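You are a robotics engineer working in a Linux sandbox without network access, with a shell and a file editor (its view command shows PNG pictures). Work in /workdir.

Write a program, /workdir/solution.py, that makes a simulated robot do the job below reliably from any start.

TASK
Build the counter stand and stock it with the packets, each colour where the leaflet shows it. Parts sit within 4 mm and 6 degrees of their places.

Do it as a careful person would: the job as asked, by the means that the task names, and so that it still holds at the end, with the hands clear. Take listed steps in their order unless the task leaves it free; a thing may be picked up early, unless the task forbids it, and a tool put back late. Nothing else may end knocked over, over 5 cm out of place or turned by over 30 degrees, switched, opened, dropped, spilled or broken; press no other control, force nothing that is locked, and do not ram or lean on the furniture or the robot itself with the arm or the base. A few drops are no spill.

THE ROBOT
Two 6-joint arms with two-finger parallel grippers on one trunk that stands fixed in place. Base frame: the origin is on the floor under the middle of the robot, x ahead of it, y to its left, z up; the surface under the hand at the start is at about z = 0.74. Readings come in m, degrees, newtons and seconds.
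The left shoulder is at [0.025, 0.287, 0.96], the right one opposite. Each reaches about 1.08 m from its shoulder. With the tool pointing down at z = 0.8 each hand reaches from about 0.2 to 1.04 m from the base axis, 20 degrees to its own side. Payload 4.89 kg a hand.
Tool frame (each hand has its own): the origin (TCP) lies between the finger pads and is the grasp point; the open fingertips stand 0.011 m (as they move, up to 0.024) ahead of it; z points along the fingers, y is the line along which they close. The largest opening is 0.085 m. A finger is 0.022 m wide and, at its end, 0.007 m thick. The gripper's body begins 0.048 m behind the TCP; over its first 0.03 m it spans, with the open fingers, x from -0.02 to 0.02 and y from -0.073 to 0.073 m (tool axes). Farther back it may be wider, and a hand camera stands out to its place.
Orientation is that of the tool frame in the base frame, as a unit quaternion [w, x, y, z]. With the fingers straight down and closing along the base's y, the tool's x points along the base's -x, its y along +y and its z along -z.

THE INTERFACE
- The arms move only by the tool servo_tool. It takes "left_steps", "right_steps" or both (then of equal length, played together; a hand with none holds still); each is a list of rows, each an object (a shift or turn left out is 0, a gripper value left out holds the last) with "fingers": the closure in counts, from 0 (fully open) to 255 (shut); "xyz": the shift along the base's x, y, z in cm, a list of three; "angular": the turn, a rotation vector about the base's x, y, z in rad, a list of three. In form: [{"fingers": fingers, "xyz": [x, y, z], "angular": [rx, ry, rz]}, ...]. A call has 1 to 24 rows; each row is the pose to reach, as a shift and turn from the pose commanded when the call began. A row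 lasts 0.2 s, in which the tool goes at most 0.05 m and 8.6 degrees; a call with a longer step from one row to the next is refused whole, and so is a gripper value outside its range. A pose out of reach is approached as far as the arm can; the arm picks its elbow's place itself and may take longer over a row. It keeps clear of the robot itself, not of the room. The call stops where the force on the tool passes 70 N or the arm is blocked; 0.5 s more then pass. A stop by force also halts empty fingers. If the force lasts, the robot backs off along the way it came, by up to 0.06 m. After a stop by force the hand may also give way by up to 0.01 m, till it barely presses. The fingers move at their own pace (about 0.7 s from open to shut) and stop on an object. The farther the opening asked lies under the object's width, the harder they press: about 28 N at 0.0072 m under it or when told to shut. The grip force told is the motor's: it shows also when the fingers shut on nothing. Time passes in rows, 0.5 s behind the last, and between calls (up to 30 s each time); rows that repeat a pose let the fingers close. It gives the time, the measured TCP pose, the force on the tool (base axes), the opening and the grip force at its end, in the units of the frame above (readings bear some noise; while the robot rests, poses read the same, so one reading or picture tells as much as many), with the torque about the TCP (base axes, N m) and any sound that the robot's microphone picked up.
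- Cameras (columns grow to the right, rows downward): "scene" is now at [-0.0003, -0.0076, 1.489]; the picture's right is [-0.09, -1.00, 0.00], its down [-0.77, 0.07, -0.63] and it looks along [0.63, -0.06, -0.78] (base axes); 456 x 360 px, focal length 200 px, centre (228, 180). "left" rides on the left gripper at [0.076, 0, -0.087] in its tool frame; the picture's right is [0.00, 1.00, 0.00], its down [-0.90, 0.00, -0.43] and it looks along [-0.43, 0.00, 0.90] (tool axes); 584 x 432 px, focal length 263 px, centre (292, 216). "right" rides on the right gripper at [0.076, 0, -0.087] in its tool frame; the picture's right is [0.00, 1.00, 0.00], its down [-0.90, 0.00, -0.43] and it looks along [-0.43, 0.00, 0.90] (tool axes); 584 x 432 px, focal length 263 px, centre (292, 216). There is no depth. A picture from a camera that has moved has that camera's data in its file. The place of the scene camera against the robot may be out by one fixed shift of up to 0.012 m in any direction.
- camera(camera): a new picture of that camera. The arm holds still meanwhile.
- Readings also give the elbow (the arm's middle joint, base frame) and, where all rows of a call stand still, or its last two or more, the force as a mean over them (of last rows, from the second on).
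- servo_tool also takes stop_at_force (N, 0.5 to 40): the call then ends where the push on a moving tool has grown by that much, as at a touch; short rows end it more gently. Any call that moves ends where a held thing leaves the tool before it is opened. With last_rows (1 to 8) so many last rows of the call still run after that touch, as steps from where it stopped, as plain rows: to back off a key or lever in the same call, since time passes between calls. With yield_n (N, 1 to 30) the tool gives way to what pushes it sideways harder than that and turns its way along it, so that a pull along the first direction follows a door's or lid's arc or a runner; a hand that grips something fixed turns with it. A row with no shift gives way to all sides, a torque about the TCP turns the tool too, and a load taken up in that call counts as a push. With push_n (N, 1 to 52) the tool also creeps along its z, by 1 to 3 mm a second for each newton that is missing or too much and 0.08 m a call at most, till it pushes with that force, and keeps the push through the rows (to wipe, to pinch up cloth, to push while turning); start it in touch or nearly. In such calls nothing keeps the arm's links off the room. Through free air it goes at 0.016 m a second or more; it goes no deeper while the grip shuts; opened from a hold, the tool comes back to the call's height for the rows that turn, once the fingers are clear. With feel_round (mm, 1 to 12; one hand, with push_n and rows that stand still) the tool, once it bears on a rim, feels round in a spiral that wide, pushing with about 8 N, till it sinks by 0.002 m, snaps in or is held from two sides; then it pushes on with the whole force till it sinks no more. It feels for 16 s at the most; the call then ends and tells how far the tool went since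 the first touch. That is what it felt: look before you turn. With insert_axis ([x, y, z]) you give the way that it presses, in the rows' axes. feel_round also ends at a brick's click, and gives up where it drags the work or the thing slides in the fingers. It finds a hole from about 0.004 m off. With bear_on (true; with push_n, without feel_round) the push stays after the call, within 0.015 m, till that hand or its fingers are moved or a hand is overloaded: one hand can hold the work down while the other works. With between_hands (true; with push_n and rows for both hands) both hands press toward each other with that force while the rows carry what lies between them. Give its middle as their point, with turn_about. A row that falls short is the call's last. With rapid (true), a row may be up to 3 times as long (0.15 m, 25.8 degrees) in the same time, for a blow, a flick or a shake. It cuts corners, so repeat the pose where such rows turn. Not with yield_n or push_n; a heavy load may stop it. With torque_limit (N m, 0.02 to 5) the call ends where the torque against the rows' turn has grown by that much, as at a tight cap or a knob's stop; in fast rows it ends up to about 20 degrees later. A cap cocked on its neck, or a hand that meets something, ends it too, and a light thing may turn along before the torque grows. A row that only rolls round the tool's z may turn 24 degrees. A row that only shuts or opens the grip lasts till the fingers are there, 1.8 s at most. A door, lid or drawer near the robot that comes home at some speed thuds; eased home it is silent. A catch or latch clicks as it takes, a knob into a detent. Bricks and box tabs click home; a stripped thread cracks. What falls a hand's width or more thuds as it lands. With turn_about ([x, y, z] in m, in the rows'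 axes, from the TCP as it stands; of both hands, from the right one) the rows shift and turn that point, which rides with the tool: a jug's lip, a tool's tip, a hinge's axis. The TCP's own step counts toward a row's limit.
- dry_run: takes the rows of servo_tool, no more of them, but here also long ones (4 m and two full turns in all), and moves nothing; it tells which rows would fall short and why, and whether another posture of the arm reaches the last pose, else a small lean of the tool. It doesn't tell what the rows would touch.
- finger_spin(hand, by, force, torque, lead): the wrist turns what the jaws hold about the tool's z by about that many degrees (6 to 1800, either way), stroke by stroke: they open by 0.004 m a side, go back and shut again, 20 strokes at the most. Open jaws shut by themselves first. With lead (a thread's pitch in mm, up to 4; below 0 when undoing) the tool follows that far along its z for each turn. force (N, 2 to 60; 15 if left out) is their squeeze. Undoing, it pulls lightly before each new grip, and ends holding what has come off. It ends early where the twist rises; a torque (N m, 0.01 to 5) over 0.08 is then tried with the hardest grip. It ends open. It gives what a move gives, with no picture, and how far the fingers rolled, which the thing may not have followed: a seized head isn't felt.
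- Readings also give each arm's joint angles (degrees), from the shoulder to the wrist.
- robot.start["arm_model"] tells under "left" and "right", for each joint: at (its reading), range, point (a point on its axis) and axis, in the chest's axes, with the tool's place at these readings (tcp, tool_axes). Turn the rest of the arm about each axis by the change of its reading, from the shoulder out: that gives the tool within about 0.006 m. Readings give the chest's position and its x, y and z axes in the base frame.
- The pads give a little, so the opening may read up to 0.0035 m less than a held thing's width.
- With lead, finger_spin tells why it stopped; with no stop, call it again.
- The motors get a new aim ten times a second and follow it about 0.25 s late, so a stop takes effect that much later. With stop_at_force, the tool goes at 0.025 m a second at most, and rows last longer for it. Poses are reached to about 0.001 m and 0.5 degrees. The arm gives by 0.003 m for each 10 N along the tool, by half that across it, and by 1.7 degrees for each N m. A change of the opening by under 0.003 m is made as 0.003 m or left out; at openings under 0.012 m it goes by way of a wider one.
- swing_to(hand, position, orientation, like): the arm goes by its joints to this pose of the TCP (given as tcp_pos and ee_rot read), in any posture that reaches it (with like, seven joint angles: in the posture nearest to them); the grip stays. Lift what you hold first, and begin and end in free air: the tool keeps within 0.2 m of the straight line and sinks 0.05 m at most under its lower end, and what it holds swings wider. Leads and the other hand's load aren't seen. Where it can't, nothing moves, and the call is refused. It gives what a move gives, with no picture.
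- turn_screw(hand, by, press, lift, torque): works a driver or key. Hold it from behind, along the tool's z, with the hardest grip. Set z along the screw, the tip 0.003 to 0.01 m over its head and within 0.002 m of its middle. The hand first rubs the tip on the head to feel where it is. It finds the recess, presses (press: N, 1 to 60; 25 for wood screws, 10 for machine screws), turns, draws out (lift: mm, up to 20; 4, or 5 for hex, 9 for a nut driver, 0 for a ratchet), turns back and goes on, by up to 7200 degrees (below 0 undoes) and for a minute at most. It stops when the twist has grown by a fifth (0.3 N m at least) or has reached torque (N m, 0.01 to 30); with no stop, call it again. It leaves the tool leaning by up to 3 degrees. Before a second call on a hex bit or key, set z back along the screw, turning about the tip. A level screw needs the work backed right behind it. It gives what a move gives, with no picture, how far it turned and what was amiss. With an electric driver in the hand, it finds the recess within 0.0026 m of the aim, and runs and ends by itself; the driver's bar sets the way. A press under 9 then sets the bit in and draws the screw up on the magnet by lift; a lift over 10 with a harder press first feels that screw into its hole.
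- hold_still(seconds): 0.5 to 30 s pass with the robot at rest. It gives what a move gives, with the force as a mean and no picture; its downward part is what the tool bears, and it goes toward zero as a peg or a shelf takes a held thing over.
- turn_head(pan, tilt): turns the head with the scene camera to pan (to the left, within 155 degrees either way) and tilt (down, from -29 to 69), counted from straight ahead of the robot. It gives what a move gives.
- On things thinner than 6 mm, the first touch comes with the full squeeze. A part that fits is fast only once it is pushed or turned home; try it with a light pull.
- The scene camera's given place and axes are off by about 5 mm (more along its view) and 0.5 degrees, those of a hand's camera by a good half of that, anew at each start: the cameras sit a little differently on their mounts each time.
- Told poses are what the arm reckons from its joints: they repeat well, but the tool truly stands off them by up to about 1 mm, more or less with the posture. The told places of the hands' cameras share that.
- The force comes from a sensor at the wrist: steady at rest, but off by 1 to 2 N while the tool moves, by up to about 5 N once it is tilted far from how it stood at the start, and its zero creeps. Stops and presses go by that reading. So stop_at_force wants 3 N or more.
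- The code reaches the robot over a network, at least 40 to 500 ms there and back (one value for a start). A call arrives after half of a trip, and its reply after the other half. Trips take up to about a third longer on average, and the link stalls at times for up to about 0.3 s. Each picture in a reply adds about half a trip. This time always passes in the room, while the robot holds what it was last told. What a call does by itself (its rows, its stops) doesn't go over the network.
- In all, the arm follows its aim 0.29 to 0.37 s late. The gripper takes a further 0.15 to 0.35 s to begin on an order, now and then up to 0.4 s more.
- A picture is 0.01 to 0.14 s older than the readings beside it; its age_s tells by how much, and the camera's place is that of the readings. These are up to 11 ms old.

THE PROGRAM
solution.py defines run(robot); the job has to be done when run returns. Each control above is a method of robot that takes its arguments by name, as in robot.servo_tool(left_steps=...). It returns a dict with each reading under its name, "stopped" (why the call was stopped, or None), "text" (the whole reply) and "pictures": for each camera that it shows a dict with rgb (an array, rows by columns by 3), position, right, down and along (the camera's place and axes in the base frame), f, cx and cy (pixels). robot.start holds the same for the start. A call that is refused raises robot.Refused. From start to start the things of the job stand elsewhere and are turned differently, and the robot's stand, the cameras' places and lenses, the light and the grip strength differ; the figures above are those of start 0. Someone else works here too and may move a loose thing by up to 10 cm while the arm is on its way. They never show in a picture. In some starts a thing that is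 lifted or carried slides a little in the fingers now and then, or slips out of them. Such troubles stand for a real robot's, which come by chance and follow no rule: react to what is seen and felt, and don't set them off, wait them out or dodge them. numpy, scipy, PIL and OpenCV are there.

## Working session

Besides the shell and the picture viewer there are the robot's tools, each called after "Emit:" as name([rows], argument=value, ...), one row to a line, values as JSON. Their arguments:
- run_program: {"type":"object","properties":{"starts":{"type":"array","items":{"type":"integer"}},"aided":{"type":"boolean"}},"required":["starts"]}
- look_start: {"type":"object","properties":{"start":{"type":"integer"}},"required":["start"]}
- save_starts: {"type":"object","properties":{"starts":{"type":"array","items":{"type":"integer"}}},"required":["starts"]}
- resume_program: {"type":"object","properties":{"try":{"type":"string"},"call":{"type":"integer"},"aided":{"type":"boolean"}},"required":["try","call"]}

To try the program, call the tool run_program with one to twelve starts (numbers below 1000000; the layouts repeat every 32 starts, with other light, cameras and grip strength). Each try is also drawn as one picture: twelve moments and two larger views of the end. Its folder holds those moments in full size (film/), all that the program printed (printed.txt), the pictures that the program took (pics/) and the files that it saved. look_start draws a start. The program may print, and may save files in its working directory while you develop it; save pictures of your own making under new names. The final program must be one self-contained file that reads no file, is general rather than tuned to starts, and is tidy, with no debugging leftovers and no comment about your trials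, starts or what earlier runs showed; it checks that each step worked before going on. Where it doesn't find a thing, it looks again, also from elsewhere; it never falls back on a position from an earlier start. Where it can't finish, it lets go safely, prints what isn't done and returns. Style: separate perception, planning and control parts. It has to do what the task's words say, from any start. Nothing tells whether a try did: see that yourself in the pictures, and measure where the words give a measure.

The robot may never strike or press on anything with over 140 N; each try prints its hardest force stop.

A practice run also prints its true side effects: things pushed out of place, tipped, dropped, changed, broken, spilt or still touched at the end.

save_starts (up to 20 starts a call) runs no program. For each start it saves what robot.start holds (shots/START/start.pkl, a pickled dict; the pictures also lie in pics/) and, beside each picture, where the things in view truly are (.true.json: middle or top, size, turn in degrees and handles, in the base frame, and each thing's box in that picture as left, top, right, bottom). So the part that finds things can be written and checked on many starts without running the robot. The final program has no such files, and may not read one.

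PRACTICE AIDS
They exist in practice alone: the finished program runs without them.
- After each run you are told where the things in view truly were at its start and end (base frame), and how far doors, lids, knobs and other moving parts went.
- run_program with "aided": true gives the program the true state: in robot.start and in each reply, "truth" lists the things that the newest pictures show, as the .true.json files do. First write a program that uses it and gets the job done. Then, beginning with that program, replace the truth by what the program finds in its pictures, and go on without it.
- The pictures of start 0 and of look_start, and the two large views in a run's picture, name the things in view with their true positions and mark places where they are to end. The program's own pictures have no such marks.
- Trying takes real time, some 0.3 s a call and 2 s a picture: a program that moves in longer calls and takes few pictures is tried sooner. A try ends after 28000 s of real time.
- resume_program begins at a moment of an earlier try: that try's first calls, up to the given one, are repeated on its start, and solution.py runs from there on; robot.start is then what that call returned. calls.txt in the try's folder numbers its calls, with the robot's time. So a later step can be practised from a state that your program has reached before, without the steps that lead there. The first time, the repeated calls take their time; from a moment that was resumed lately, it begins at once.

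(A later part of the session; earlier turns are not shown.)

```bash
cd /workdir/dev; cat p9_b_handle.py
```

```text
# =====================================================================================
# The job, second part: building the stand.
# =====================================================================================

TRIES_IN_A_ROW, MOST_TRIES = 3, 9
TWO_HANDED = sigmas(1.2, 1.2, 1.2, 0.2, 0.2, 0.2)
FEELING = sorted((0.9 * MM * np.array(spot) for spot in product(range(-2, 3), repeat=2) if np.hypot(*spot) < 2.5),
                 key=np.linalg.norm)


def broad_side(skin):
    """The heading, within a half turn, of a look at the broad side of these points."""
    x, y = np.linalg.svd(skin[:, :2] - skin[:, :2].mean(0), full_matrices=False)[2][1]
    return wrap(np.degrees(np.arctan2(y, x)), 180)


class Builder:
    """Takes a part, lines it up by sight, seats it and checks it; after a setback it tries again."""

    margins = (0.002, 0.0)

    def __init__(self, crew, survey):
        self.crew, self.scene, self.survey = crew, crew.scene, survey
        self.places, self.tries, self.failed = (), Counter(), []
        self.hand, self.body, self.move = crew.hands[0], None, None
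        self.origin = self.grip = self.bound_for = self.seat = None

    @property
    def vacant(self):
        return [place for place in self.places if place not in self.scene.mounted]

    def work_through(self, places):
        """Fills the places and ends with empty hands; tells whether all of them are filled."""
        self.places = places
        while self.vacant and self.tries[place := self.next_place()] < MOST_TRIES:
            try:
                self.fill(place)
            except Setback as setback:
                print(f"{place.name}: {setback}")
                self.tries[place] += 1
                self.recover(start_over=self.tries[place] % TRIES_IN_A_ROW == 0)
        self.unload()
        return not self.vacant

    def next_place(self):
        return self.vacant[0]

    def fill(self, place):
        if self.scene.base.lost:
            self.locate(self.scene.base)
        if not self.grip_serves(place):
            self.unload()
            self.clear_away(place)
            self.fetch(place)
        if self.hand.load is not None:
            self.line_up(lambda: self.scene.base.pose @ self.scene.target(place, self.seat), place.depth)
            self.set_in(self.scene.base.pose @ self.scene.target(place, self.seat), place.depth)
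            self.leave(place)

    def recover(self, start_over):
        """Gets the hands clear. After a fall, or to start over, it also sees how the stand has fared."""
        if self.move is not None and not self.move.body.lost:
            self.failed.append(self.move)
        try:
            self.crew.park(self.crew.other(self.hand))
            self.crew.withdraw(self.hand)
            fallen = self.body in self.scene.loose and self.body.lost
            if start_over:
                self.unload()
            if fallen:
                self.survey.seek(self.body)
            if fallen or start_over:
                self.review()
        except Setback as setback:
            print(f"While recovering: {setback}")

    def review(self):
        """Checks the stand, and counts what has left its place as loose again."""
        self.survey.check_stand()
        for place in list(self.scene.mounted)[::-1]:
            if self.scene.astray(place):
                body = self.scene.unmount(place)
                body.lost = body.matched < 0.6

    # Choosing and planning -------------------------------------------------------------

    def grip_serves(self, place):
        """Whether the hand holds a thing for the place in a grip that suits one of its seats; chooses that seat."""
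        if self.hand.load is None or self.bound_for is not place:
            return False
        seats = sorted(self.seats(place), key=lambda seat: gap(seat, self.seat)[1])
        self.seat = next((seat for seat in seats if self.can_set(self.scene.base.pose @ seat)), None)
        return self.seat is not None

    def in_the_way(self, body, place):
        """Whether the part lies on the stand, or might lie anywhere."""
        return body.lost or self.scene.on_stand(body)

    def clear_away(self, place):
        """Takes what has fallen in the way, and belongs elsewhere, off the stand."""
        for body in list(self.scene.loose):
            home = next((other for other in self.vacant if other.shape is body.shape), None)
            for _ in range(3):
                if home is not None and body.shape is not place.shape and self.in_the_way(body, place):
                    self.locate(body)
                    if self.adopt(body) or not self.in_the_way(body, place):
                        break
                    self.relay(body, home)

    def fetch(self, place):
        """Takes a loose thing in a grip that can bring it to the place, unless another place comes first after all."""
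        self.move, body = None, self.choose(place)
        for _ in range(4):
            self.locate(body)
            if self.adopt(body) or place is not self.next_place():
                return
            move = self.plan(body, place)
            if move is not None:
                self.take(move)
                self.bound_for, self.seat = place, inverse(self.scene.base.pose) @ move.seat
                return
            self.relay(body, place)
        raise Setback(f"no grip brings the {body.shape.name} to its place")

    def choose(self, place):
        """A thing that is in the way, or that has been in hand, or else one that can go straight to the place."""
        bodies = [body for body in self.scene.loose if body.shape is place.shape]
        known = [body for body in bodies if not body.lost]
        first = [body for body in bodies if self.in_the_way(body, place)]
        first += [body for body in known if body is self.body and self.tries[place] < TRIES_IN_A_ROW]
        known.sort(key=lambda body: sum(move.body is body for move in self.failed))
        return next(chain(first, (body for body in known if self.plan(body, place) is not None), known, bodies))

    def locate(self, body):
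        """Measures how the body lies, and looks for it if it isn't there. A post may have rolled under a shelf."""
        while (body.lost or not self.survey.examine(body)) and not self.survey.seek(body):
            if body.shape is not POST or not self.uncover():
                raise Setback(f"the {body.shape.name} was not found")

    def uncover(self):
        """Takes the top shelf off again, if there is an empty one; tells whether there was."""
        shelves = [place for place in SHELVES if place in self.scene.mounted]
        if not shelves or any(place.shape in PACKETS for place in self.scene.mounted):
            return False
        self.relay(self.scene.unmount(shelves[-1]), shelves[-1])
        return True

    def adopt(self, body):
        """Counts the body as mounted if it sits in a vacant place; tells whether it does."""
        pose = inverse(self.scene.base.pose) @ body.pose
        for place in self.vacant:
            if place.shape is body.shape and place.holds(pose):
                self.scene.mount(place, body, pose)
                return True
        return False

    def seats(self, place):
        return place.seats()

    def ways(self, body, grasps, seats):
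        arms, space = [hand.arm for hand in self.crew.hands], Space(self.scene.bodies(body))
        for margin in self.margins:
            yield from moves(arms, body, grasps, seats, space, margin, self.failed)

    def plan(self, body, place):
        seats = [self.scene.base.pose @ seat for seat in self.seats(place)]
        return next(self.ways(body, GRASPS[body.shape], seats), None)

    def stopover(self, body, place, grasps, seats):
        """A move to one of these poses; if there is one, to a pose from which a grip leads on to the place."""
        start, tried = body.pose, {}
        for move in list(islice(self.ways(body, grasps, seats), 1500)):
            if id(move.seat) not in tried:
                tried[id(move.seat)], body.pose = move, move.seat
                onward = self.plan(body, place)
                body.pose = start
                if onward is not None:
                    return move
        return next(iter(tried.values()), None)

    def relay(self, body, place):
        """Sets the body down on free table top or, if the fingers can't get round it, draws it along."""
        if move := self.stopover(body, place, GRASPS[body.shape], self.scene.resting_places(body)):
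            self.take(move)
            self.set_down(move.seat)
        elif move := self.stopover(body, place, touches(body), self.slides(body, place)):
            self.drag(move)
        elif not (self.scene.on_stand(body) and self.uncover()):
            raise Setback(f"the fingers can't get at the {body.shape.name}")
        self.move, self.failed = None, []

    def slides(self, body, place):
        stands = body.shape in HOLDERS and lean_of(body.pose) < 10
        return [] if stands else slides(body, Space(self.scene.bodies(body)))

    # Taking things ---------------------------------------------------------------------

    @staticmethod
    def lose(body):
        body.lost = True
        raise Setback(f"the {body.shape.name} is not where it was")

    def approach(self, move):
        """Brings the fingers over the body; tells the tool's pose at it, and how far above that the tool is."""
        body, grasp = move.body, move.grasp
        self.move, self.body, self.hand, self.bound_for = move, body, self.crew.hand_of(move.arm), None
        rise = headroom(apply(body.pose, body.shape.skin), body.pose @ grasp.tool, grasp.opening)
        self.crew.travel(self.hand, backed_off(body.pose @ grasp.tool, rise), grasp.opening)
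        self.confirm(body, self.crew.look(self.hand))
        self.hand.go(backed_off(body.pose @ grasp.tool, rise))
        return body.pose @ grasp.tool, rise

    def confirm(self, body, view):
        """Makes sure, from right above it, that the body is still there."""
        fit({body: play_at_rest(body)}, [view], self.scene.bodies())
        if body.seen > 20 and body.matched < 0.35:
            self.lose(body)

    def take(self, move):
        tool, rise = self.approach(move)
        hand, body, grasp = self.hand, move.body, move.grasp
        if hand.feel_down(tool, [*np.linspace(rise, 0, int(rise / 0.005) + 2)[1:], 0], 5, way_out(tool)):
            if hand.pose[2, 3] - tool[2, 3] > 0.002:
                hand.go(backed_off(tool, rise), pace=0.012)
                raise Setback(f"the fingers met something at the {body.shape.name}")
            hand.go(backed_off(hand.pose, tip_of(grasp.width) - tip_of(grasp.opening) + 0.0005))
        least_width = self.squeeze()
        if not least_width < hand.opening < grasp.width + 0.004:
            hand.set_opening(grasp.opening)
            hand.go(backed_off(tool, rise), pace=0.012)
            raise Setback(f"the fingers missed the {body.shape.name}")
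        self.origin = body.pose
        hand.take_up(body, least_width)
        self.grip = body.pose
        hand.go(moved(hand.aim, z=0.04), pace=0.012)

    def squeeze(self):
        """Closes the fingers; tells the least opening that they can have with the thing between them."""
        self.hand.set_opening(0)
        return self.move.grasp.width - 0.003

    def drag(self, move):
        """Draws the body along under the shut fingertips, pressing lightly."""
        tool, rise = self.approach(move)
        hand, body = self.hand, move.body
        hand.go(moved(tool, z=0.005), pace=0.008)
        if hand.feel_down(tool, np.arange(4.5, -12, -0.7) * MM, 3):
            hand.play(hand.way([moved(hand.aim, *(move.seat - body.pose)[:3, 3])], 0.005), push_n=4)
            body.pose = move.seat
        with suppress(OutOfReach):
            hand.go(moved(hand.aim, z=rise), pace=0.012)

    # Placing things --------------------------------------------------------------------

    def tool_for(self, pose):
        """The tool's pose when what it holds has this pose."""
        return pose @ inverse(self.hand.load.pose)

    def can_set(self, pose):
        """Whether the hand, as it now grips, has the reach and the room to set what it holds in this pose."""
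        hand, tool = self.hand, self.tool_for(pose)
        space = Space(self.scene.bodies(hand.load), self.crew.tools)
        reached = hand.arm.reaches([tool, moved(tool, z=0.04)], 0.003)
        return reached and space.clearance(hand.arm.spheres(tool, hand.opening)) > -0.005

    def goal_for(self, pose):
        if not self.can_set(pose):
            raise Setback(f"the {self.hand.load.shape.name} has slid too far in the fingers")
        return self.tool_for(pose)

    def halting_height(self, goal, hover):
        """How far over the goal the held part would still be clear if it had slid in the fingers on its way."""
        hand, space = self.hand, Space(self.scene.bodies(self.hand.load), self.crew.tools)
        skin = apply(goal @ hand.load.pose, hand.load.shape.skin)
        heights = [z for z in np.arange(hover, 0.13, 0.01) if hand.arm.reaches(moved(goal, z=z), 0.008)] or [hover]
        return next((z for z in heights if space.room_for(skin + z * UP) > 0.04), heights[-1])

    def line_up(self, target, depth):
        """Brings the held thing right over the pose that target() tells, with the other hand watching."""
        hand, other, base = self.hand, self.crew.other(self.hand), self.scene.base
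        body, hover = hand.load, depth + 0.009
        body.pose = self.grip
        self.measure([hand])
        self.crew.withdraw(hand)
        goal = self.goal_for(target())
        height = self.halting_height(goal, hover)
        self.crew.travel(hand, moved(goal, z=max(height, hover + 0.011)))
        hand.go(moved(goal, z=height), pace=0.01)
        watching = self.crew.face(other, *self.watch(apply(moved(target(), z=hover), body.shape.skin)),
                                  coming=[goal, moved(goal, z=0.09)])
        for _ in range(6):
            self.measure([hand, other] if watching else [hand])
            if base.seen > 200 and base.matched < 0.4:
                self.lose(base)
            goal = self.goal_for(target())
            distance, angle = gap(hand.pose @ body.pose, moved(goal, z=hover) @ body.pose)
            hand.go(*(moved(goal, z=z) for z in sorted({height, hover}, reverse=True)), pace=0.008)
            height = hover
            if distance < 0.002 and angle < 1:
                return

    def watch(self, skin):
        """What the other hand is to see, and from where: facing the held part's broad side."""
        closing = np.degrees(np.arctan2(self.hand.pose[1, 1], self.hand.pose[0, 1]))
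        heading = closing if self.hand.load.shape is POST else broad_side(skin)
        return skin[skin[:, 2] <= np.median(skin[:, 2])][::3], 0.27, heading, 55, 180

    def measure(self, hands):
        """Fits the held thing, and the stand, to what these hands see. The pads keep it to their plane."""
        body, views = self.hand.load, [self.crew.look(hand) for hand in hands]
        body.pose = twist(untwist(body.pose @ self.move.grasp.tool) * (1, 0, 1, 0, 1, 0)) @ inverse(self.move.grasp.tool)
        options = dict(reaches=(9, 7, 5, 3, 2, 2), sway=TWO_HANDED, anchor=views[0])
        fit_widely(body, play_in_grip(body), views, self.scene.bodies(), **options)
        fit({body: play_in_grip(body)} | self.scene.stand(), views, self.scene.bodies(), **options)
        if len(views) > 1 and body.matched > 0.75:
            self.grip = body.pose

    def lower(self, pose, depth):
        """Lowers the held thing toward this pose, feeling about for the way in if it lands on a rim."""
        hand, goal = self.hand, self.tool_for(pose)
        for dx, dy in FEELING:
            spot = moved(goal, dx, dy)
            if dx or dy:
                hand.play([moved(hand.aim, z=0.003), moved(spot, z=hand.aim[2, 3] - goal[2, 3] + 0.003)])
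            heights = [*np.arange(hand.aim[2, 3] - goal[2, 3], depth + 0.003, -0.0025),
                       *(depth + np.arange(2, -4, -1) * MM), *np.arange(depth - 0.005, -0.003, -0.002)]
            hand.feel_down(spot, heights, 4)
            if hand.pose[2, 3] - goal[2, 3] < depth - 0.003:
                return spot
        raise Setback("it missed its seat")

    def set_in(self, pose, depth):
        """Lowers the part into its seat and presses it home."""
        hand, goal = self.hand, self.lower(pose, depth)
        hand.feel_down(goal, np.arange(hand.pose[2, 3] - goal[2, 3], -0.01, -0.0015), 18)
        if hand.pose[2, 3] - goal[2, 3] > depth / 2:
            raise Setback("it did not go home")
        hand.play([hand.pose] * 2)

    def let_go(self):
        """Opens the fingers and lifts them clear."""
        hand, body, opening = self.hand, self.hand.give_up(), self.move.grasp.opening
        rise = headroom(apply(body.pose, body.shape.skin), hand.aim, opening)
        hand.set_opening(opening)
        hand.go(backed_off(hand.aim, rise), pace=0.02)

    def leave(self, place):
        """Lets go, and makes sure that the thing sits in its place."""
        body, pose = self.hand.load, self.scene.target(place, self.seat)
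        self.let_go()
        self.scene.mount(place, body, moved(pose, z=place.pose[2, 3] - pose[2, 3]))
        views = [self.crew.look(hand) for hand in (self.hand, self.crew.other(self.hand))]
        fit(self.scene.stand() | {body: play_in_seat(body)}, views, self.scene.bodies(),
            sway=TWO_HANDED, anchor=views[0])
        if not self.scene.sits(place):
            self.survey.check_stand()
        if not self.scene.sits(place):
            self.scene.unmount(place).lost = body.matched < 0.6
            raise Setback("it does not sit right")

    def set_down(self, rest):
        """Lays the held thing down in this pose."""
        body = self.hand.load
        self.line_up(lambda: rest, 0.022)
        self.lower(rest, 0.008)
        self.let_go()
        body.pose = rest

    def unload(self):
        """Lays what the hand holds back where it came from, or else lowers it as it is onto free table top."""
        hand, body = self.hand, self.hand.load
        if body is not None:
            with suppress(Setback):
                self.set_down(self.origin)
        if hand.load is not None:
            with suppress(Setback):
                self.crew.withdraw(hand)
                middle = apply(hand.aim @ body.pose, body.shape.middle)
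                for spot in self.scene.free_spots(body):
                    if self.crew.try_travel(hand, moved(hand.aim, *np.r_[spot, TABLE + 0.13] - middle)):
                        break
                hand.feel_down(hand.aim, -np.arange(0.003, 0.4, 0.003), 4)
            if hand.load is not None:
                self.let_go()
            body.lost = True


# =====================================================================================
# The job, third part: stocking the stand.
# =====================================================================================

class Stocker(Builder):
    """Takes a packet lightly by two edges of its film, and lets it into its pocket from the walls' height."""

    margins = (0.0015,)

    def next_place(self):
        """Puts a pocket that gives trouble off until the others are filled."""
        return min(self.vacant, key=lambda place: self.tries[place] // TRIES_IN_A_ROW)

    def in_the_way(self, body, place):
        """Whether the packet lies over the pocket."""
        return not body.lost and np.abs(self.way_home(body, place)).max() < 0.04

    def way_home(self, body, place):
        return (self.scene.base.pose @ place.pose - body.pose)[:3, 3]

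    def seats(self, place):
        return [moved(seat, z=place.depth - 0.001) for seat in place.seats()]

    def slides(self, body, place):
        """A packet that hangs on the wall of its pocket is drawn into it."""
        if self.in_the_way(body, place):
            return [moved(body.pose, *self.way_home(body, place)[:2])]
        return super().slides(body, place)

    def confirm(self, body, view):
        start = body.pose
        fit({body: sigmas(3, 3, 0.1)}, [view])
        if body.seen > 20 and body.matched < 0.45 or gap(start, body.pose)[0] > 0.007:
            self.lose(body)
        body.pose = body.pose @ turn("z", film_yaw(body, self.survey.close_ups + [view]))

    def squeeze(self):
        self.hand.set_opening(0.052)
        return 0.054

    def tool_for(self, pose):
        """Allows for a slide across the fingers only: their tips have to stay above the pocket's walls."""
        held = inverse(self.move.grasp.tool)
        slide = (inverse(held) @ self.hand.load.pose)[:3, 3] * (1, 1, 0)
        return pose @ inverse(held @ shift(*slide))

    def halting_height(self, goal, hover):
        return hover

    def line_up(self, target, depth):
        super().line_up(target, 0.01)

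    def watch(self, skin):
        return skin[::8], 0.3, 55 * self.hand.side, 45, 360

    def set_in(self, pose, depth):
        hand, goal = self.hand, self.tool_for(pose)
        hand.feel_down(goal, [*np.arange(hand.pose[2, 3] - goal[2, 3], 0, -0.0025)[1:], 0, 0], 3.5)
        if hand.pose[2, 3] - goal[2, 3] > 0.005:
            raise Setback("it met something above its pocket")

    def let_go(self):
        """Eases the fingers apart by degrees, so that the packet drops straight."""
        for slack in (-0.002, 0.0015):
            self.hand.set_opening(self.move.grasp.width + slack)
        super().let_go()


# =====================================================================================
# The job as a whole.
# =====================================================================================

def run(robot):
    scene = Scene()
    crew = Crew(robot, scene)
    survey = Survey(crew)
    builder, stocker = Builder(crew, survey), Stocker(crew, survey)
    stock = None
    try:
        survey.carry_out()
        for _ in range(3):
            if not builder.work_through(ASSEMBLY):
                break
            stock = stock or survey.read_leaflet()
            stocker.work_through(stock)
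            stocker.review()
            if len(scene.mounted) == len(ASSEMBLY) + len(stock):
                break
        for hand in crew.hands:
            crew.park(hand)
    except Setback as setback:
        print(f"Stopped: {setback}.")
    undone = [place.name for place in (*ASSEMBLY, *(stock or ())) if place not in scene.mounted]
    undone += [] if stock else ["packets"]
    print("Not done: " + ", ".join(undone) if undone else "The stand is built and stocked.")
```

```bash
cd /workdir/dev; cat p7_hand.py p8_crew.py
```

```text
# =====================================================================================
# Control, first part: the hands.
# =====================================================================================

class Setback(Exception):
    """A step did not work out."""


class OutOfReach(Setback):
    """An arm did not get to where it was sent."""


def counts_for(opening):
    return int(np.clip(round(255 * (1 - opening / 0.085)), 0, 255))


class Hand:
    """One arm with its gripper and camera."""

    def __init__(self, robot, name, readings):
        self.robot, self.name, self.readings = robot, name, readings
        self.side = 1 if name == "left" else -1
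        self.arm = Arm(readings["arm_model"][name], readings["chest position"])
        self.camera = Camera(name)
        self.aim = self.pose
        self.load, self.least_width = None, None

    @property
    def pose(self):
        w, x, y, z = self.readings[self.name + "_ee_rot"]
        pose = shift(*self.readings[self.name + "_tcp_pos"])
        pose[:3, :3] = Rotation.from_quat([x, y, z, w]).as_matrix()
        return pose

    @property
    def opening(self):
        return self.readings[self.name + "_width"]

    def play(self, poses, fingers=None, **options):
        """Runs one row for each pose; tells why the call stopped, or None."""
        rows = []
        for pose in poses:
            spin = Rotation.from_matrix(pose[:3, :3] @ self.aim[:3, :3].T).as_rotvec()
            rows.append({"xyz": (100 * (pose[:3, 3] - self.aim[:3, 3])).tolist(), "angular": spin.tolist()})
            if fingers is not None:
                rows[-1]["fingers"] = fingers
        try:
            reply = self.robot.servo_tool(**{self.name + "_steps": rows}, **options)
        except self.robot.Refused as refusal:
            raise Setback(f"the {self.name} hand refused a move: {refusal}") from refusal
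        self.readings.update(reply)
        distance, angle = gap(self.pose, poses[-1])
        short = "out of reach" in reply["text"] or distance > 0.02 or angle > 5
        self.aim = self.pose if reply["stopped"] or short or "push_n" in options else poses[-1]
        if self.load is not None and self.opening < self.least_width:
            body = self.give_up()
            body.lost = True
            raise Setback(f"the {body.shape.name} slipped out of the {self.name} hand")
        if short and not reply["stopped"] and distance > 0.003:
            raise OutOfReach(f"the {self.name} hand fell short by {distance / MM:.0f} mm")
        return reply["stopped"]

    def take_up(self, body, least_width):
        """Counts the body as held for as long as the fingers stay that far apart."""
        body.pose, body.holder = inverse(self.aim) @ body.pose, self.name
        self.load, self.least_width = body, least_width

    def give_up(self):
        body, self.load = self.load, None
        body.free({self.name: self.pose})
        return body

    def way(self, targets, pace):
        """Row poses through the targets, easing out of and into each."""
        def shares(distance, angle):
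            count = max(1, int(np.ceil(1.25 * max(distance / pace, angle / 8.0))))
            steps = np.arange(1, count + 1) / count
            return steps - 0.22 * np.sin(2 * np.pi * steps) / (2 * np.pi)

        starts = [self.aim] + list(targets[:-1])
        return [pose for start, end in zip(starts, targets) for pose in self.arm.line(start, end, shares)]

    def go(self, *targets, pace=0.045, fingers=None):
        """Moves through free air, and makes sure that the hand arrives."""
        poses = self.way(targets, pace) + [targets[-1]]
        for part in np.array_split(np.array(poses), int(np.ceil(len(poses) / 22))):
            stopped = self.play(part, fingers)
            if stopped:
                raise Setback(f"the {self.name} hand {stopped}")
        distance, angle = gap(self.pose, targets[-1])
        if distance > 0.004 or angle > 2:
            self.aim = self.pose
            raise OutOfReach(f"the {self.name} hand fell short by {distance / MM:.0f} mm")
        self.aim = self.aim @ twist(0.4 * untwist(inverse(self.aim) @ self.pose))

    def feel_down(self, goal, heights, force, way=UP):
        """Lowers the tool through these heights over the goal; tells whether it met that force."""
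        poses = np.array([moved(goal, *height * way) for height in heights])
        return any(self.play(part, stop_at_force=force) for part in np.array_split(poses, (len(poses) + 23) // 24))

    def set_opening(self, opening):
        self.play([self.aim], counts_for(opening))


# =====================================================================================
# Control, second part: both hands among the things on the table.
# =====================================================================================

OPEN = 0.085


class Scene:
    """What is known of the things on the table."""

    def __init__(self):
        self.corner = self.base = self.leaflet = self.packet_tray = None
        self.fixtures, self.loose, self.mounted = [], [], {}

    @property
    def area(self):
        return np.array([self.corner + 0.03, self.corner + TABLE_SIZE - 0.03])

    @property
    def holders(self):
        return [body for body in self.fixtures if body.shape in HOLDERS.values()]

    def things(self, *but):
        return [body for body in (self.base, *self.mounted.values(), *self.loose)
                if body is not None and not body.lost and body not in but]

    def bodies(self, *but):
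        return self.things(*but) + self.fixtures

    def stand(self):
        """The base and what is mounted on it, with how far each may be from where it was last seen."""
        play = {SIDE: sigmas(0.3, 0.3, 0.2, 0.7, 0.1, 0.2), SHELF: sigmas(0.4, 0.4, 0.3, 0.1, 0.2, 0.2),
                POST: sigmas(0.3, 0.3, 0.3, 0.7, 0.7), HEADER: sigmas(1, 1, 0.3, 0.1, 0.7, 0.4)}
        return {self.base: sigmas(2, 2, 1, 0.15, 0.15, 0.5)} | {
            body: play.get(body.shape, sigmas(0.5, 0.5, 0.5)) for body in self.mounted.values()}

    def mount(self, place, body, pose):
        self.loose.remove(body)
        self.mounted[place], body.parent, body.pose = body, self.base, pose

    def unmount(self, place):
        body = self.mounted.pop(place)
        body.free()
        self.loose.append(body)
        return body

    def target(self, place, seat):
        """Where on the base the part is to sit, given how the parts that carry it truly stand."""
        if not place.supports:
            return seat
        pins = [np.array([place.pose[0, 3], support.pose[1, 3], place.pose[2, 3] + place.depth])
                for support in place.supports]
        poses = [self.mounted[support].pose for support in place.supports]
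        right, left = (apply(pose @ inverse(support.seat_like(pose)), pin)
                       for support, pose, pin in zip(place.supports, poses, pins))
        offset = (right + left - sum(pins)) / 2
        return moved(seat, *offset[:2]) @ turn("z", np.degrees(np.arctan2(right[0] - left[0], left[1] - right[1])))

    def sits(self, place):
        """Whether the last fit showed the thing in its place."""
        body = self.mounted[place]
        return place.holds(body.pose) and body.matched > 0.5

    def astray(self, place):
        """Whether the last fit showed that the thing is no longer in its place."""
        body = self.mounted[place]
        if any(place in other.supports for other in self.mounted):
            return False
        return body.seen > 60 and (body.matched < 0.25 or body.matched > 0.6 and not place.holds(body.pose))

    def on_stand(self, body):
        """Whether a loose body lies over the base."""
        skin = apply(inverse(self.base.pose) @ body.pose, body.shape.skin)
        return (np.abs(skin[:, :2]) < BASE.bounds[1, :2]).all(1).mean() > 0.2

    def settle(self, body):
        """Sets a body that lies about level on the table or in a tray exactly so; lifts any other out of its support."""
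        up, middle, skin = body.pose[2, :3], body.shape.middle, body.shape.skin
        level = body.pose @ shift(*middle) @ twist(np.r_[0, 0, 0, np.cross(np.round(up), up)]) @ shift(*-middle)
        trays = [tray for tray in self.fixtures if tray.shape in (PARTS_TRAY, PACKET_TRAY)]
        in_tray = any((np.abs(apply(inverse(tray.pose), body.centre)) < tray.shape.bounds[1])[:2].all() for tray in trays)
        rise = (TRAY_FLOOR if in_tray else TABLE) - apply(level, skin)[:, 2].min()
        if np.abs(up).max() > np.cos(np.radians(3)) and abs(rise) < 0.004:
            body.pose = moved(level, z=rise)
        else:
            space, poses = Space(self.bodies(body)), [moved(body.pose, z=z * MM) for z in range(10)]
            body.pose = next((pose for pose in poses if space.room_for(apply(pose, skin)) > -MM / 2), body.pose)

    def obstacles(self, body):
        """What stands on the table besides the body."""
        return Space([other for other in self.bodies(body) if other.shape is not ROOM], {})

    def free_spots(self, body):
        """Three spots of table top for the body: the roomiest, and with room enough the nearest to the base's front."""
        others, front = self.obstacles(body), apply(self.base.pose, (-0.25, 0, 0))[:2]
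        radius = np.linalg.norm(body.shape.bounds[1] - body.shape.middle) + 0.03

        def drawback(spot):
            room = min(others.room_for([[*spot, TABLE + 0.005]]), spot[0] - self.corner[0])
            return 10 * max(radius - room, 0) + np.linalg.norm(spot - front)

        taken = []
        for spot in sorted(lattice(self.corner + (0.1, 0.25), self.corner + TABLE_SIZE - 0.2, 0.02), key=drawback):
            if len(taken) < 3 and all(np.linalg.norm(spot - other) > 0.15 for other in taken):
                taken.append(spot)
        return taken

    def resting_places(self, body):
        """Poses in which the body could rest on free table top."""
        others = self.obstacles(body)
        poses = [upright(*spot, TABLE, yaw) @ rest
                 for spot, rest, yaw in product(self.free_spots(body), RESTS[body.shape], range(0, 360, 45))]
        return [pose for pose in poses if others.room_for(apply(pose, body.shape.skin)) > 0.02]


class Crew:
    """Moves the hands without touching anything, and looks with them."""

    def __init__(self, robot, scene):
        self.robot, self.scene = robot, scene
        readings = dict(robot.start)
        self.hands = [Hand(robot, name, readings) for name in ("left", "right")]

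    def other(self, hand):
        return self.hands[hand is self.hands[0]]

    def hand_of(self, arm):
        return next(hand for hand in self.hands if hand.arm is arm)

    def nearest(self, point):
        """The empty hand whose shoulder is nearest to the point."""
        return min((hand for hand in self.hands if hand.load is None),
                   key=lambda hand: np.linalg.norm(hand.arm.shoulder - point))

    @property
    def tools(self):
        return {hand.name: hand.pose for hand in self.hands}

    def space(self, hand, coming=()):
        """What the hand has to keep clear of: things, and the other arm as it is and in its coming poses."""
        other = self.other(hand)
        arm = [other.arm.spheres(pose, other.opening) for pose in (other.pose, *coming)]
        return Space(self.scene.bodies(hand.load), self.tools, arm)

    def try_travel(self, hand, goal, opening=None):
        """Brings the hand to the goal, with this opening if one is given; tells whether it could."""
        mover, space = Mover(hand.arm, hand.opening if opening is None else opening, hand.load), self.space(hand)
        route = space.clearance(mover.spheres(goal)) > 0.002 and mover.route(space, hand.aim, goal)
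        if not route:
            return False
        try:
            hand.go(*route, fingers=None if opening is None else counts_for(opening))
        except OutOfReach:
            return False
        return True

    def travel(self, hand, goal, opening=None):
        """Brings the hand to the goal, sending the other one aside if it is in the way."""
        if self.try_travel(hand, goal, opening):
            return
        self.park(self.other(hand))
        if not self.try_travel(hand, goal, opening):
            self.park(hand)
            if not self.try_travel(hand, goal, opening):
                raise Setback(f"no clear way for the {hand.name} hand")

    def park(self, hand):
        """Takes the hand out to its own side; with a load, no farther than the table goes."""
        right, left = self.scene.corner[1] + np.array([0.24, TABLE_SIZE[1] - 0.2])
        y = max(-0.52, right) if hand.side < 0 else 0.56 if hand.load is None else left
        for x, z in ((0.44, 1.04), (0.5, 1.1)):
            if self.try_travel(hand, shift(x, y, z) @ DOWN):
                return

    def withdraw(self, hand):
        """Lifts the hand until it and its load are clear of things."""
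        mover, space = Mover(hand.arm, hand.opening, hand.load), Space(self.scene.bodies(hand.load), self.tools)
        tools = [moved(hand.aim, z=z) for z in np.arange(0, 0.13, 0.01)]
        tools = tools[:1] + [tool for tool in tools[1:] if hand.arm.reaches(tool, 0.004)]
        goal = next((tool for tool in tools if space.clearance(mover.spheres(tool)) > 0.006), tools[-1])
        if goal is not tools[0]:
            hand.go(goal, pace=0.012)

    def look(self, hand):
        other = self.other(hand)
        picture = self.robot.camera(camera=hand.name)["pictures"][hand.name]
        return View(hand.camera, picture, self.tools, hand.opening, other.arm.spheres(other.pose, other.opening))

    def face(self, hand, points, distance, heading, slant, period=360, coming=(), earlier=()):
        """Brings the empty hand's camera to see the points about as wished, and not as the earlier views did.

        Tells whether it could.
        """
        def new(tool):
            rays = unit(np.array([(tool @ MOUNT)[:3, 3], *(view.pose[:3, 3] for view in earlier)]) - points.mean(0))
            return (rays[1:] @ rays[0] < np.cos(np.radians(18))).all()

        options = viewpoints(Mover(hand.arm, OPEN), self.space(hand, coming), points, distance, heading, slant, period)
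        return any(self.try_travel(hand, tool, OPEN) for tool in islice(filter(new, options), 5))

    def inspect(self, points, distance, wishes, hand=None):
        """Pictures of the points, one for each wished heading and slant, with the other hand aside."""
        hand, views = hand or self.nearest(points.mean(0)), []
        other = self.other(hand)
        if np.linalg.norm((other.pose[:3, 3] - points.mean(0))[:2]) < distance + 0.2:
            self.park(other)
        for heading, slant in wishes:
            if self.face(hand, points, distance, heading, slant, earlier=views):
                views.append(self.look(hand))
        return views
```

```bash
cd /workdir/dev; cat p9_a_survey.py; cat p6_plan.py
```

```text
# =====================================================================================
# The job, first part: getting to know the table, and looking for things again.
# =====================================================================================

LOOKOUTS = [(1, 0.37, 1.02), (-1, 0.48, 0.52), (-1, 0.35, 0.33), (-1, 0.2, 0.34), (1, 0.48, 0.82)]
MORE_LOOKOUTS = [(1, 0.22, 0.9), (1, 0.25, 0.66), (1, 0.5, 1.08), (-1, 0.5, 0.3), (-1, 0.3, 0.6)]


class Survey:
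    """Finds the table and the things on it, learns how the hands' cameras sit, and reads the leaflet."""

    def __init__(self, crew):
        self.crew, self.scene = crew, crew.scene
        self.views, self.close_ups, self.spare = [], [], list(MORE_LOOKOUTS)

    def carry_out(self):
        scene = self.scene
        scene.corner = self.table_corner()
        room = [Body(ROOM, shift(*scene.corner, TABLE)), Body(TRUNK, shift())]
        scene.fixtures = room + [Body(UNKNOWN, room[0].pose)]
        self.views = self.look_out(LOOKOUTS)
        scene.base, = self.find(BASE, 1, TABLE)
        self.calibrate()
        for shape, count in ((SHELF, 2), (SIDE, 2), (HEADER, 1), (POST, 2)):
            scene.loose += sorted(self.find(shape, count, TRAY_FLOOR), key=lambda body: body.pose[1, 3])
        for _ in range(2):
            self.furnish(room)
            fit({body: sigmas(2, 2, 0.3, 0.05, 0.05, 1.5) for body in scene.loose}, self.views, scene.bodies())
        self.furnish(room)
        for shape in PACKETS:
            found = self.find(shape, 3, TRAY_FLOOR)
            scene.loose += found + [Body(shape, scene.packet_tray.pose, lost=True) for _ in range(3 - len(found))]

    def furnish(self, room):
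        """Stands the parts upright, and sets their holders, their trays and the leaflet around them."""
        scene = self.scene
        for body in scene.loose:
            yaw = np.degrees(np.arctan2(body.pose[1, 0], body.pose[0, 0]))
            body.pose = upright(*body.centre[:2], TRAY_FLOOR, wrap(yaw, body.shape.period or 360))
        side, header = (moved(next(body.pose for body in scene.loose if body.shape is shape), z=TABLE - TRAY_FLOOR)
                        for shape in (SIDE, HEADER))
        scene.packet_tray = Body(PACKET_TRAY, header @ shift(-0.13))
        scene.leaflet = Body(LEAFLET, shift(*header[:3, 3]) @ shift(0.035, -0.04) @ turn("y", 26))
        scene.fixtures = room + [scene.packet_tray, scene.leaflet, Body(PARTS_TRAY, side @ shift(0.058, -0.082))]
        scene.fixtures += [Body(HOLDERS[body.shape], body.pose) for body in scene.loose if body.shape in HOLDERS]

    def table_corner(self):
        robot, camera = self.crew.robot, Camera("scene")
        corner = find_table(View(camera, robot.start["pictures"]["scene"]))
        for tilt in (55, 45):
            if corner is None:
                robot.turn_head(pan=0, tilt=tilt)
                corner = find_table(View(camera, robot.camera(camera="scene")["pictures"]["scene"]))
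        if corner is None:
            raise Setback("the table was not found")
        return corner

    def look_out(self, lookouts):
        """Pictures from high above the table, each by the hand of a side at a place from the table's corner."""
        views, corner = [], self.scene.corner
        for side, x, y in lookouts:
            hand = self.crew.hands[side < 0]
            if hand.load is None:
                self.crew.travel(hand, shift(min(corner[0] + x, 0.72), corner[1] + y, 1.07) @ DOWN, OPEN)
                views.append(self.crew.look(hand))
        return views

    def find(self, shape, count, floor):
        """That many bodies that stand on the floor, with more pictures if need be. Packets may be left for later."""
        scene = self.scene
        while True:
            if shape in PACKETS:
                covers = [body for body in scene.things() if body.shape not in PACKETS] + [scene.leaflet]
                found = find_packets(shape, self.views, [floor], scene.area, covers=covers)[:count]
            else:
                guesses = upright_guesses(shape, self.views, floor, scene.area, 4 + 3 * count)
                found = find_parts(shape, guesses, sigmas(5, 5, 2, 1, 1, 4), self.views, count, scene.things())
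            if len(found) == count or shape in PACKETS and not self.spare:
                return found
            if not self.spare:
                raise Setback(f"a {shape.name} was not found")
            self.views += self.look_out([self.spare.pop(0)])

    def calibrate(self):
        """Fits the cameras' errors to pictures of the base, which stands level on the table."""
        base = self.scene.base
        base.pose = upright(*base.pose[:2, 3], TABLE, yaw_of(base.pose))
        for hand in self.crew.hands:
            wishes = [(hand.side * heading, slant) for heading, slant in ((45, 10), (-35, 45), (-110, 20))]
            self.views += self.crew.inspect(base.centre[None], 0.32, wishes, hand)
        fit({base: sigmas(5, 5, 0.7, 0.1, 0.1, 1)}, self.views, reaches=(8, 6, 5, 4, 3, 3, 2),
            cameras=[hand.camera for hand in self.crew.hands])
        if base.matched < 0.6:
            raise Setback("the pictures of the base don't agree")

    def read_leaflet(self):
        """The places of the packets."""
        leaflet = self.scene.leaflet
        panel = apply(leaflet.pose @ LEAFLET_FACE, lattice(np.array([0.12, 0.03, 0.004]), [0.19, 0.1, 0.004], 0.04))
        for distance, *wish in ((0.28, -15, 40), (0.24, -35, 45), (0.34, 0, 50), (0.28, -30, 25)):
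            for view in self.crew.inspect(panel, distance, [wish]):
                rows = read_panel(view, leaflet)
                if rows is not None:
                    return pockets(rows)
        raise Setback("the leaflet could not be read")

    def examine(self, body):
        """Measures from close by how the body lies; tells whether it is there, and else counts it as lost."""
        body.lost = False
        body.lost = not (self.examine_packet(body) if body.shape in PACKETS else self.examine_part(body))
        return not body.lost

    def examine_part(self, body):
        skin, others = apply(body.pose, body.shape.skin), self.scene.bodies(body)
        heading, apart = (broad_side(skin), 20) if body.shape.tint is CRIMSON else (0, 40)
        fallen = lean_of(body.pose) > 10
        wishes = [(heading + apart, 38), (heading - apart, 38)] + [(heading, 0)] * fallen
        views = self.close_ups = self.crew.inspect(skin[::len(skin) // 20], 0.26, wishes)
        fit_widely(body, sigmas(4, 4, 3, 1.5, 1.5, 1.5), views, others)
        if body.matched < 0.5:
            return False
        if fallen:
            body.pose = right_way_round(body, sigmas(4, 4, 4, 1, 1, 1), views, others).pose
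        if fallen and body.shape is POST:
            body.pose = by_its_ends(body, views, self.scene.things(body) + self.scene.holders)
            fit({body: sigmas(3, 3, 1, 2, 2)}, views, others)
            body.pose = body.pose @ turn("z", np.degrees(np.arctan2(-body.pose[2, 0], body.pose[2, 1])))
        self.scene.settle(body)
        fit({body: play_at_rest(body)}, views, others)
        return True

    def examine_packet(self, body):
        views = self.close_ups = self.crew.inspect(body.centre[None], 0.18, [(0, 35), (0, 0)])
        floors = body.centre[2] - FILM_HEIGHT + np.arange(-0.006, 0.007, 0.003)
        others = [other for other in self.scene.things(body) if other.shape in PACKETS]
        found = views and find_packets(body.shape, views, floors, around(body.centre, 0.02), others)
        if not found:
            return False
        body.pose = found[0].pose @ turn("z", yaw_of(body.pose))
        fit_packet(body, views)
        body.pose = body.pose @ turn("z", film_yaw(body, views))
        self.scene.settle(body)
        return body.matched > 0.62

    def seek(self, body):
        """Finds a lost body again, around its last place or else all over the table; tells whether it did."""
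        last, spot = body.pose, np.r_[np.clip(body.centre[:2], *self.scene.area), TABLE + 0.04]
        views = self.crew.inspect(spot[None], 0.34, [(70, 35), (0, 35), (-70, 35), (0, 0)])
        area = np.clip(around(spot, 0.27), *self.scene.area)
        for lookouts in ((), LOOKOUTS + MORE_LOOKOUTS):
            views += self.look_out(lookouts)
            for likely in self.identify(body.shape, views, self.scene.area if lookouts else area) if views else ():
                body.pose = likely.pose
                self.scene.settle(body)
                if self.examine(body):
                    return True
            body.pose = last
        return False

    def identify(self, shape, views, area):
        """The likeliest bodies of the shape, other than the known ones, that the views show in the area."""
        scene, known = self.scene, self.scene.things()
        if shape in PACKETS:
            covers = [body for body in known if body.shape.tint is CRIMSON] + [scene.leaflet]
            found = find_packets(shape, views, TABLE + np.arange(0.002, 0.12, 0.006), area, known, covers)[:20]
            for body in found:
                fit({body: sigmas(3, 3, 4, 15, 15)}, views, scene.bodies(), sway=ROUGH / 3)
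            return sorted((body for body in found if body.matched > 0.5), key=lambda body: -body.merit)[:3]
        if shape is BASE:
            top = next((scene.mounted[place] for place in SHELVES[::-1] if place in scene.mounted), scene.base)
            guesses = upright_guesses(top.shape, views, top.lying[2, 3], area, 8)
            poses = [pose @ turn("z", yaw) @ inverse(top.lying) @ scene.base.pose
                     for (_, pose), yaw in product(guesses, (0, 180))]
            return [Body(shape, pose) for pose in poses if gap(pose, scene.base.pose)[1] < 40][:3]
        guesses = tumbled_guesses(shape, views, area, known + scene.holders * (shape is POST) + [scene.leaflet], 10)
        return find_parts(shape, guesses, sigmas(5, 5, 5, 4, 4, 4), views, 3, known + scene.holders, scene.fixtures)

    def check_stand(self):
        """Looks the stand over from both sides, and fits all of it to what shows."""
        middle = apply(self.scene.base.pose, [[0.01, 0, 0.07]])
        views = [view for hand in self.crew.hands if hand.load is None
                 for view in self.crew.inspect(middle, 0.3, [(-50 * hand.side, 45), (0, 15)], hand)]
        loosened = {body: 3 * play for body, play in self.scene.stand().items()}
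        fit(loosened, views, self.scene.bodies(), sway=ROUGH / 3)


# =====================================================================================
# Planning, second part: free space, routes, viewpoints and grips.
# =====================================================================================

class Space:
    """Boxes and spheres to keep clear of."""

    def __init__(self, bodies, tools=None, spheres=()):
        self.bodies, self.tools = list(bodies), tools
        self.spheres = np.reshape(spheres, (-1, 4))
        frames = [inverse(body.pose_with(tools) @ shift(*corners.mean(0)))
                  for body in bodies for corners in body.shape.blocks]
        self.turns = np.array([frame[:3, :3] for frame in frames]).reshape(-1, 3).T
        self.shifts = np.array([frame[:3, 3] for frame in frames])
        self.halves = np.concatenate([np.diff(body.shape.blocks, axis=1)[:, 0] / 2 for body in bodies])

    def clearance(self, spheres):
        """The least gap that the spheres leave; to the other arm, 15 mm of it don't count."""
        local = (spheres[:, :3] @ self.turns).reshape(len(spheres), -1, 3) + self.shifts
        beyond = np.abs(local) - self.halves
        distances = np.linalg.norm(np.maximum(beyond, 0), axis=2) + np.minimum(beyond.max(2), 0)
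        between = cdist(spheres[:, :3], self.spheres[:, :3]) - self.spheres[:, 3] - 0.015
        return float((np.c_[distances, between] - spheres[:, 3:]).min())

    def room_for(self, points):
        return self.clearance(np.c_[points, np.zeros(len(points))])

    def in_sight(self, points, eye):
        """The share of the points that nothing hides from the eye."""
        rays = unit(eye - points)
        offsets = self.spheres[None, :, :3] - points[:, None, :]
        ahead = np.clip((offsets * rays[:, None, :]).sum(2), 0, np.linalg.norm(eye - points, axis=1)[:, None])
        behind_arm = np.linalg.norm(offsets - ahead[..., None] * rays[:, None, :], axis=2) < self.spheres[:, 3]
        return 1 - (behind_arm.any(1) | hidden(points, eye, self.bodies, self.tools)).mean()


@dataclass
class Mover:
    """An arm, with the opening of its gripper and the body that it holds."""
    arm: Arm
    opening: float
    load: Body = None

    def spheres(self, tool):
        """The room that it takes up, with some more under the load, which may slide in the fingers."""
        spheres = self.arm.spheres(tool, self.opening)
        if self.load is None:
            return spheres
        skin = apply(tool @ self.load.pose, self.load.shape.skin)
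        return np.concatenate([spheres, np.pad(np.r_[skin, skin - 0.015 * UP], ((0, 0), (0, 1)))])

    def passes(self, space, poses, margin):
        """Whether the straight ways between the poses are within reach and clear by the margin.

        Only right over their ends may they come as close to things as the ends do.
        """
        def shares(distance, angle):
            count = int(max(distance / 0.02, angle / 8)) + 1
            return np.arange(1, count + 1) / count

        def clear(tool):
            eased = [room + 0.3 * (np.linalg.norm((tool - end)[:2, 3]) + 0.002 * gap(tool, end)[1]) for end, room in ends]
            return space.clearance(self.spheres(tool)) > min(margin, *eased)

        ends = [(end, space.clearance(self.spheres(end)) - 0.002) for end in (poses[0], poses[-1])]
        tools = [tool for start, end in zip(poses, poses[1:]) for tool in self.arm.line(start, end, shares)]
        return self.arm.reaches(tools, 0.006) and all(map(clear, tools[len(tools) // 2::3] + tools))

    def route(self, space, start, goal):
        """Poses that lead to the goal by the lowest clear way, or None."""
        def raised(tool, height, back):
            toward = unit((self.arm.shoulder - tool[:3, 3]) * [1, 1, 0])
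            return moved(tool, *(back * toward + max(height - tool[2, 3], 0) * UP))

        heights = np.arange(min(start[2, 3], goal[2, 3]) + 0.025, 1.17, 0.025)
        options = sorted(product(heights, (0, 0.06, 0.14), (0, 0.06, 0.14)), key=sum)
        for margin in (0.035, 0.018, 0.006)[self.load is None:]:
            if self.passes(space, [start, goal], margin):
                return [goal]
            for height, first, second in options:
                poses = [start, raised(start, height, first), raised(goal, height, second), goal]
                if self.arm.reaches(poses[1:], 0.006) and self.passes(space, poses, margin):
                    return [pose for before, pose in zip(poses, poses[1:]) if max(gap(before, pose)) > 1e-4]
        return None


def sighting(target, distance, heading, slant):
    """The tool pose whose camera sees the target, clear of the fingers, along a ray slanted off the vertical."""
    tool = turn("z", heading) @ turn("y", 17 - slant) @ DOWN
    ray = (turn("z", heading) @ turn("y", -slant))[:3, :3] @ -UP
    tool[:3, 3] = np.asarray(target) - distance * ray - tool[:3, :3] @ MOUNT[:3, 3]
    return tool


def viewpoints(mover, space, points, distance, heading, slant, period=360):
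    """Clear tool poses from which the points are seen, those most like the wished one first."""
    target, options = points.mean(0), []
    for turned, slanted, scale in product(range(-165, 181, 15), (0, -10, 10, -20, 20, -30), (1, 1.25, 0.8)):
        cost = abs(wrap(turned - heading, period)) + 1.5 * abs(slanted) + 60 * abs(scale - 1) + 0.05 * abs(turned)
        options.append((cost, turned, slant + slanted, distance * scale))
    put_off = []
    for _, turned, slanted, away in sorted(options)[:260]:
        tool = sighting(target, away, turned, slanted)
        if slanted < 70 and mover.arm.reaches(tool) and space.clearance(mover.spheres(tool)) > 0.02:
            if space.in_sight(points, (tool @ MOUNT)[:3, 3]) > 0.7:
                yield tool
            else:
                put_off.append(tool)
    yield from put_off


@dataclass(eq=False)
class Grasp:
    """The tool's pose in a thing's frame, the thing's width there and the opening to come and go with."""
    tool: np.ndarray
    width: float
    opening: float
    cost: float


def pinch(point, heading, tilt, width, opening, cost, beyond=19):
    """A grasp from above, tilted about the closing axis, with the fingertips so far beyond a point (mm)."""
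    tool = shift(*np.array(point) * MM) @ turn("z", heading) @ turn("y", -tilt) @ DOWN
    tool = tool @ shift(z=beyond * MM - tip_of(width * MM))
    return Grasp(tool, width * MM, opening * MM, cost + abs(tilt) * (1.0 if tilt > 0 else 1.5))


def edge_pinch(point, lying, heading, tilt, width, opening, cost):
    """A grasp from above of a thing that lies turned so, with the fingertips' lowest corner at a point (mm)."""
    grasp = pinch((0, 0, 0), heading, tilt, width, opening, cost + 100, beyond=0)
    grasp.tool = shift(*np.array(point) * MM) @ lying.T @ grasp.tool @ shift(x=-0.011 * np.sign(tilt))
    return grasp


SLANTS = (0, 20, -20, -35, -45, -55)
GRASPS = {
    SIDE: [pinch((x, 0, z), heading, tilt, 6, 28, abs(x - 15) + 1.5 * (z - 62))
           for x, z, heading, tilt in product((15, 30), (62, 68, 74), (0, 180), (0, 12, 24, 36, 45, -15, -30))]
    + [edge_pinch((x, -up * (3 - low), z), turn("x", 90 * up), heading + turned, tilt, width, opening, cost + 9 * low)
       for (x, z, turned, width, opening, cost), up, heading, tilt, low in product(
           ((39, 59, 90, 74, 85, 0), (39, 88, 90, 20, 40, 40), (-14, 23, 0, 46, 66, 0), (-63, 28.5, 0, 35, 55, 30),
            (63, 46, 0, 70, 85, 30)), (1, -1), (0, 180), SLANTS, (1.0, 2.2))],
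    SHELF: [pinch((0, y, 21.5 + 0.15 * abs(tilt)), heading, tilt, 74, 85, abs(y))
            for y, heading, tilt in product((0, -25, 25), (90, -90), (0, 15, -15))]
    + [pinch((0, y, 26 + 0.18 * abs(tilt)), heading, tilt, 4, 26, 40)
       for y, heading, tilt in product((-35, 35), (0, 180), (0, 15, 25, -15))],
    POST: [pinch((0, 0, z), heading, tilt, 12, 32, z - 100)
           for z, heading, tilt in product((100, 110), range(0, 360, 30), (0, 15, 30, 42, 54))]
    + [edge_pinch((0, -4.5, z), turn("x", 90), heading, tilt, 12, opening, abs(z - 75) + 36 - opening)
       for z, heading, tilt, opening in product((10, 35, 60, 80, 100), (90, -90), SLANTS, (36, 22))],
    HEADER: [pinch((0, y, 43), heading, tilt, 14, 36, 0.7 * abs(y))
             for y, heading, tilt in product((0, -30, 30, -55, 55), (90, -90), (0, 15, 30, 42, -15, -30, -42))]
    + [edge_pinch((-5.5 * up, y, 30), turn("y", -90 * up), heading, tilt, 60, 80, abs(y))
       for y, up, heading, tilt in product((0, -30, 30), (1, -1), (90, -90), SLANTS)],
}
PACKET_GRASPS = [pinch(apply(turn("z", heading), (x, 0, z + 0.1 * abs(tilt))), heading, tilt, width, width + room,
                       2 * abs(x) + 30 * (width - 58) + 10 * (z - 3.5) + 4 * (12 - room), beyond=0)
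                 for (heading, width), tilt, x, z, room in product(((0, 58), (180, 58), (90, 60), (-90, 60)),
                                                                   (0, 12, 25, -12), (0, 9, -9), (3.5, 5.5), (12, 6))]
GRASPS |= dict.fromkeys(PACKETS, PACKET_GRASPS)


def touches(body):
    """Grasps in which the shut fingertips only touch the top of the body."""
    skin = apply(body.pose, body.shape.skin)
    near = np.linalg.norm((skin - body.centre)[:, :2], axis=1) < 0.016
    top = apply(inverse(body.pose), (*body.centre[:2], skin[near, 2].max()))
    return [edge_pinch(top / MM, moved(body.pose, *-body.pose[:3, 3]), heading, tilt, 0, 0, 0)
            for heading, tilt in product(range(0, 360, 45), (0, 15, -15, 30))]


def slides(body, space):
    """Poses to which the body can be drawn along without running into anything, the nearest first."""
    skin = apply(body.lying, body.shape.skin)
    skin = skin[skin[:, 2] > np.percentile(skin[:, 2], 25)]
    least = min(space.room_for(skin), 0.002) - 0.001
    steps = [distance * turn("z", heading)[:3, 0] for distance in (0.02, 0.04, 0.07) for heading in range(0, 360, 45)]
    return [moved(body.lying, *step) for step in steps
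            if all(space.room_for(skin + step * k / 8) > least for k in range(1, 9))]


@dataclass
class Move:
    """How one arm takes a body and in which of the offered poses it leaves it."""
    arm: Arm
    body: Body
    grasp: Grasp
    seat: np.ndarray


def way_out(tools):
    """The shift by which open fingers rise by a unit along their pads."""
    closing = tools[..., :3, 1]
    return (UP - closing * closing[..., 2:]) / np.maximum(1 - closing[..., 2:] ** 2, 0.1)


def backed_off(tools, rise):
    result = np.array(tools)
    result[..., :3, 3] += rise * way_out(tools)
    return result


def headroom(skin, tool, opening):
    """How far the open fingers must rise to stand clear above these points."""
    spheres = gripper_spheres(opening)
    lowest = (apply(tool, spheres[:, :3])[:, 2] - spheres[:, 3]).min()
    return max(skin[:, 2].max() + 0.02 - lowest, 0.02)


def moves(arms, body, grasps, seats, space, margin, failed):
    """The ways of bringing the body to one of the seats that are within reach and clear by the margin, best first.

    The space holds everything but the body itself. Ways like those that have failed with it are put off.
    """
    poses = np.array([body.lying, *seats])
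    tools = poses[:, None] @ np.array([grasp.tool for grasp in grasps]).reshape(-1, 4, 4)
    awkward = np.array([arm.strain(tools) + 0.2 * arm.strain(backed_off(tools, 0.06)) for arm in arms])
    awkward[:, (tools[..., 2, 2] > -0.3) | (np.abs(tools[..., 2, 1]) > 0.7)] = np.inf
    turned = np.arccos(np.clip(((tools[:1] * tools[1:])[..., :3, :3].sum((2, 3)) - 1) / 2, -1, 1))
    costs = awkward[:, :1] + awkward[:, 1:] + 0.1 * np.degrees(turned) + [grasp.cost for grasp in grasps]
    for move in (move for move in failed if move.body is body):
        costs[arms.index(move.arm)] += [25 + 45 * (gap(move.grasp.tool, grasp.tool)[1] < 10) for grasp in grasps]

    @cache
    def room(a, p, g):
        arm, tool, grasp = arms[a], tools[p, g], grasps[g]
        rise = headroom(apply(poses[p], body.shape.skin), tool, grasp.opening)
        stages = [(0, grasp.width)] + [(share * rise, grasp.opening) for share in (0, 0.3, 0.6, 1)]
        if not arm.reaches(backed_off(tool, rise)):
            return -np.inf
        return min(space.clearance(arm.spheres(backed_off(tool, height), opening)) for height, opening in stages)

    for a, s, g in np.argwhere(np.isfinite(costs))[np.argsort(costs[np.isfinite(costs)], kind="stable")]:
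        if room(a, 0, g) > margin and room(a, s + 1, g) > margin:
            yield Move(arms[a], body, grasps[g], seats[s])
```

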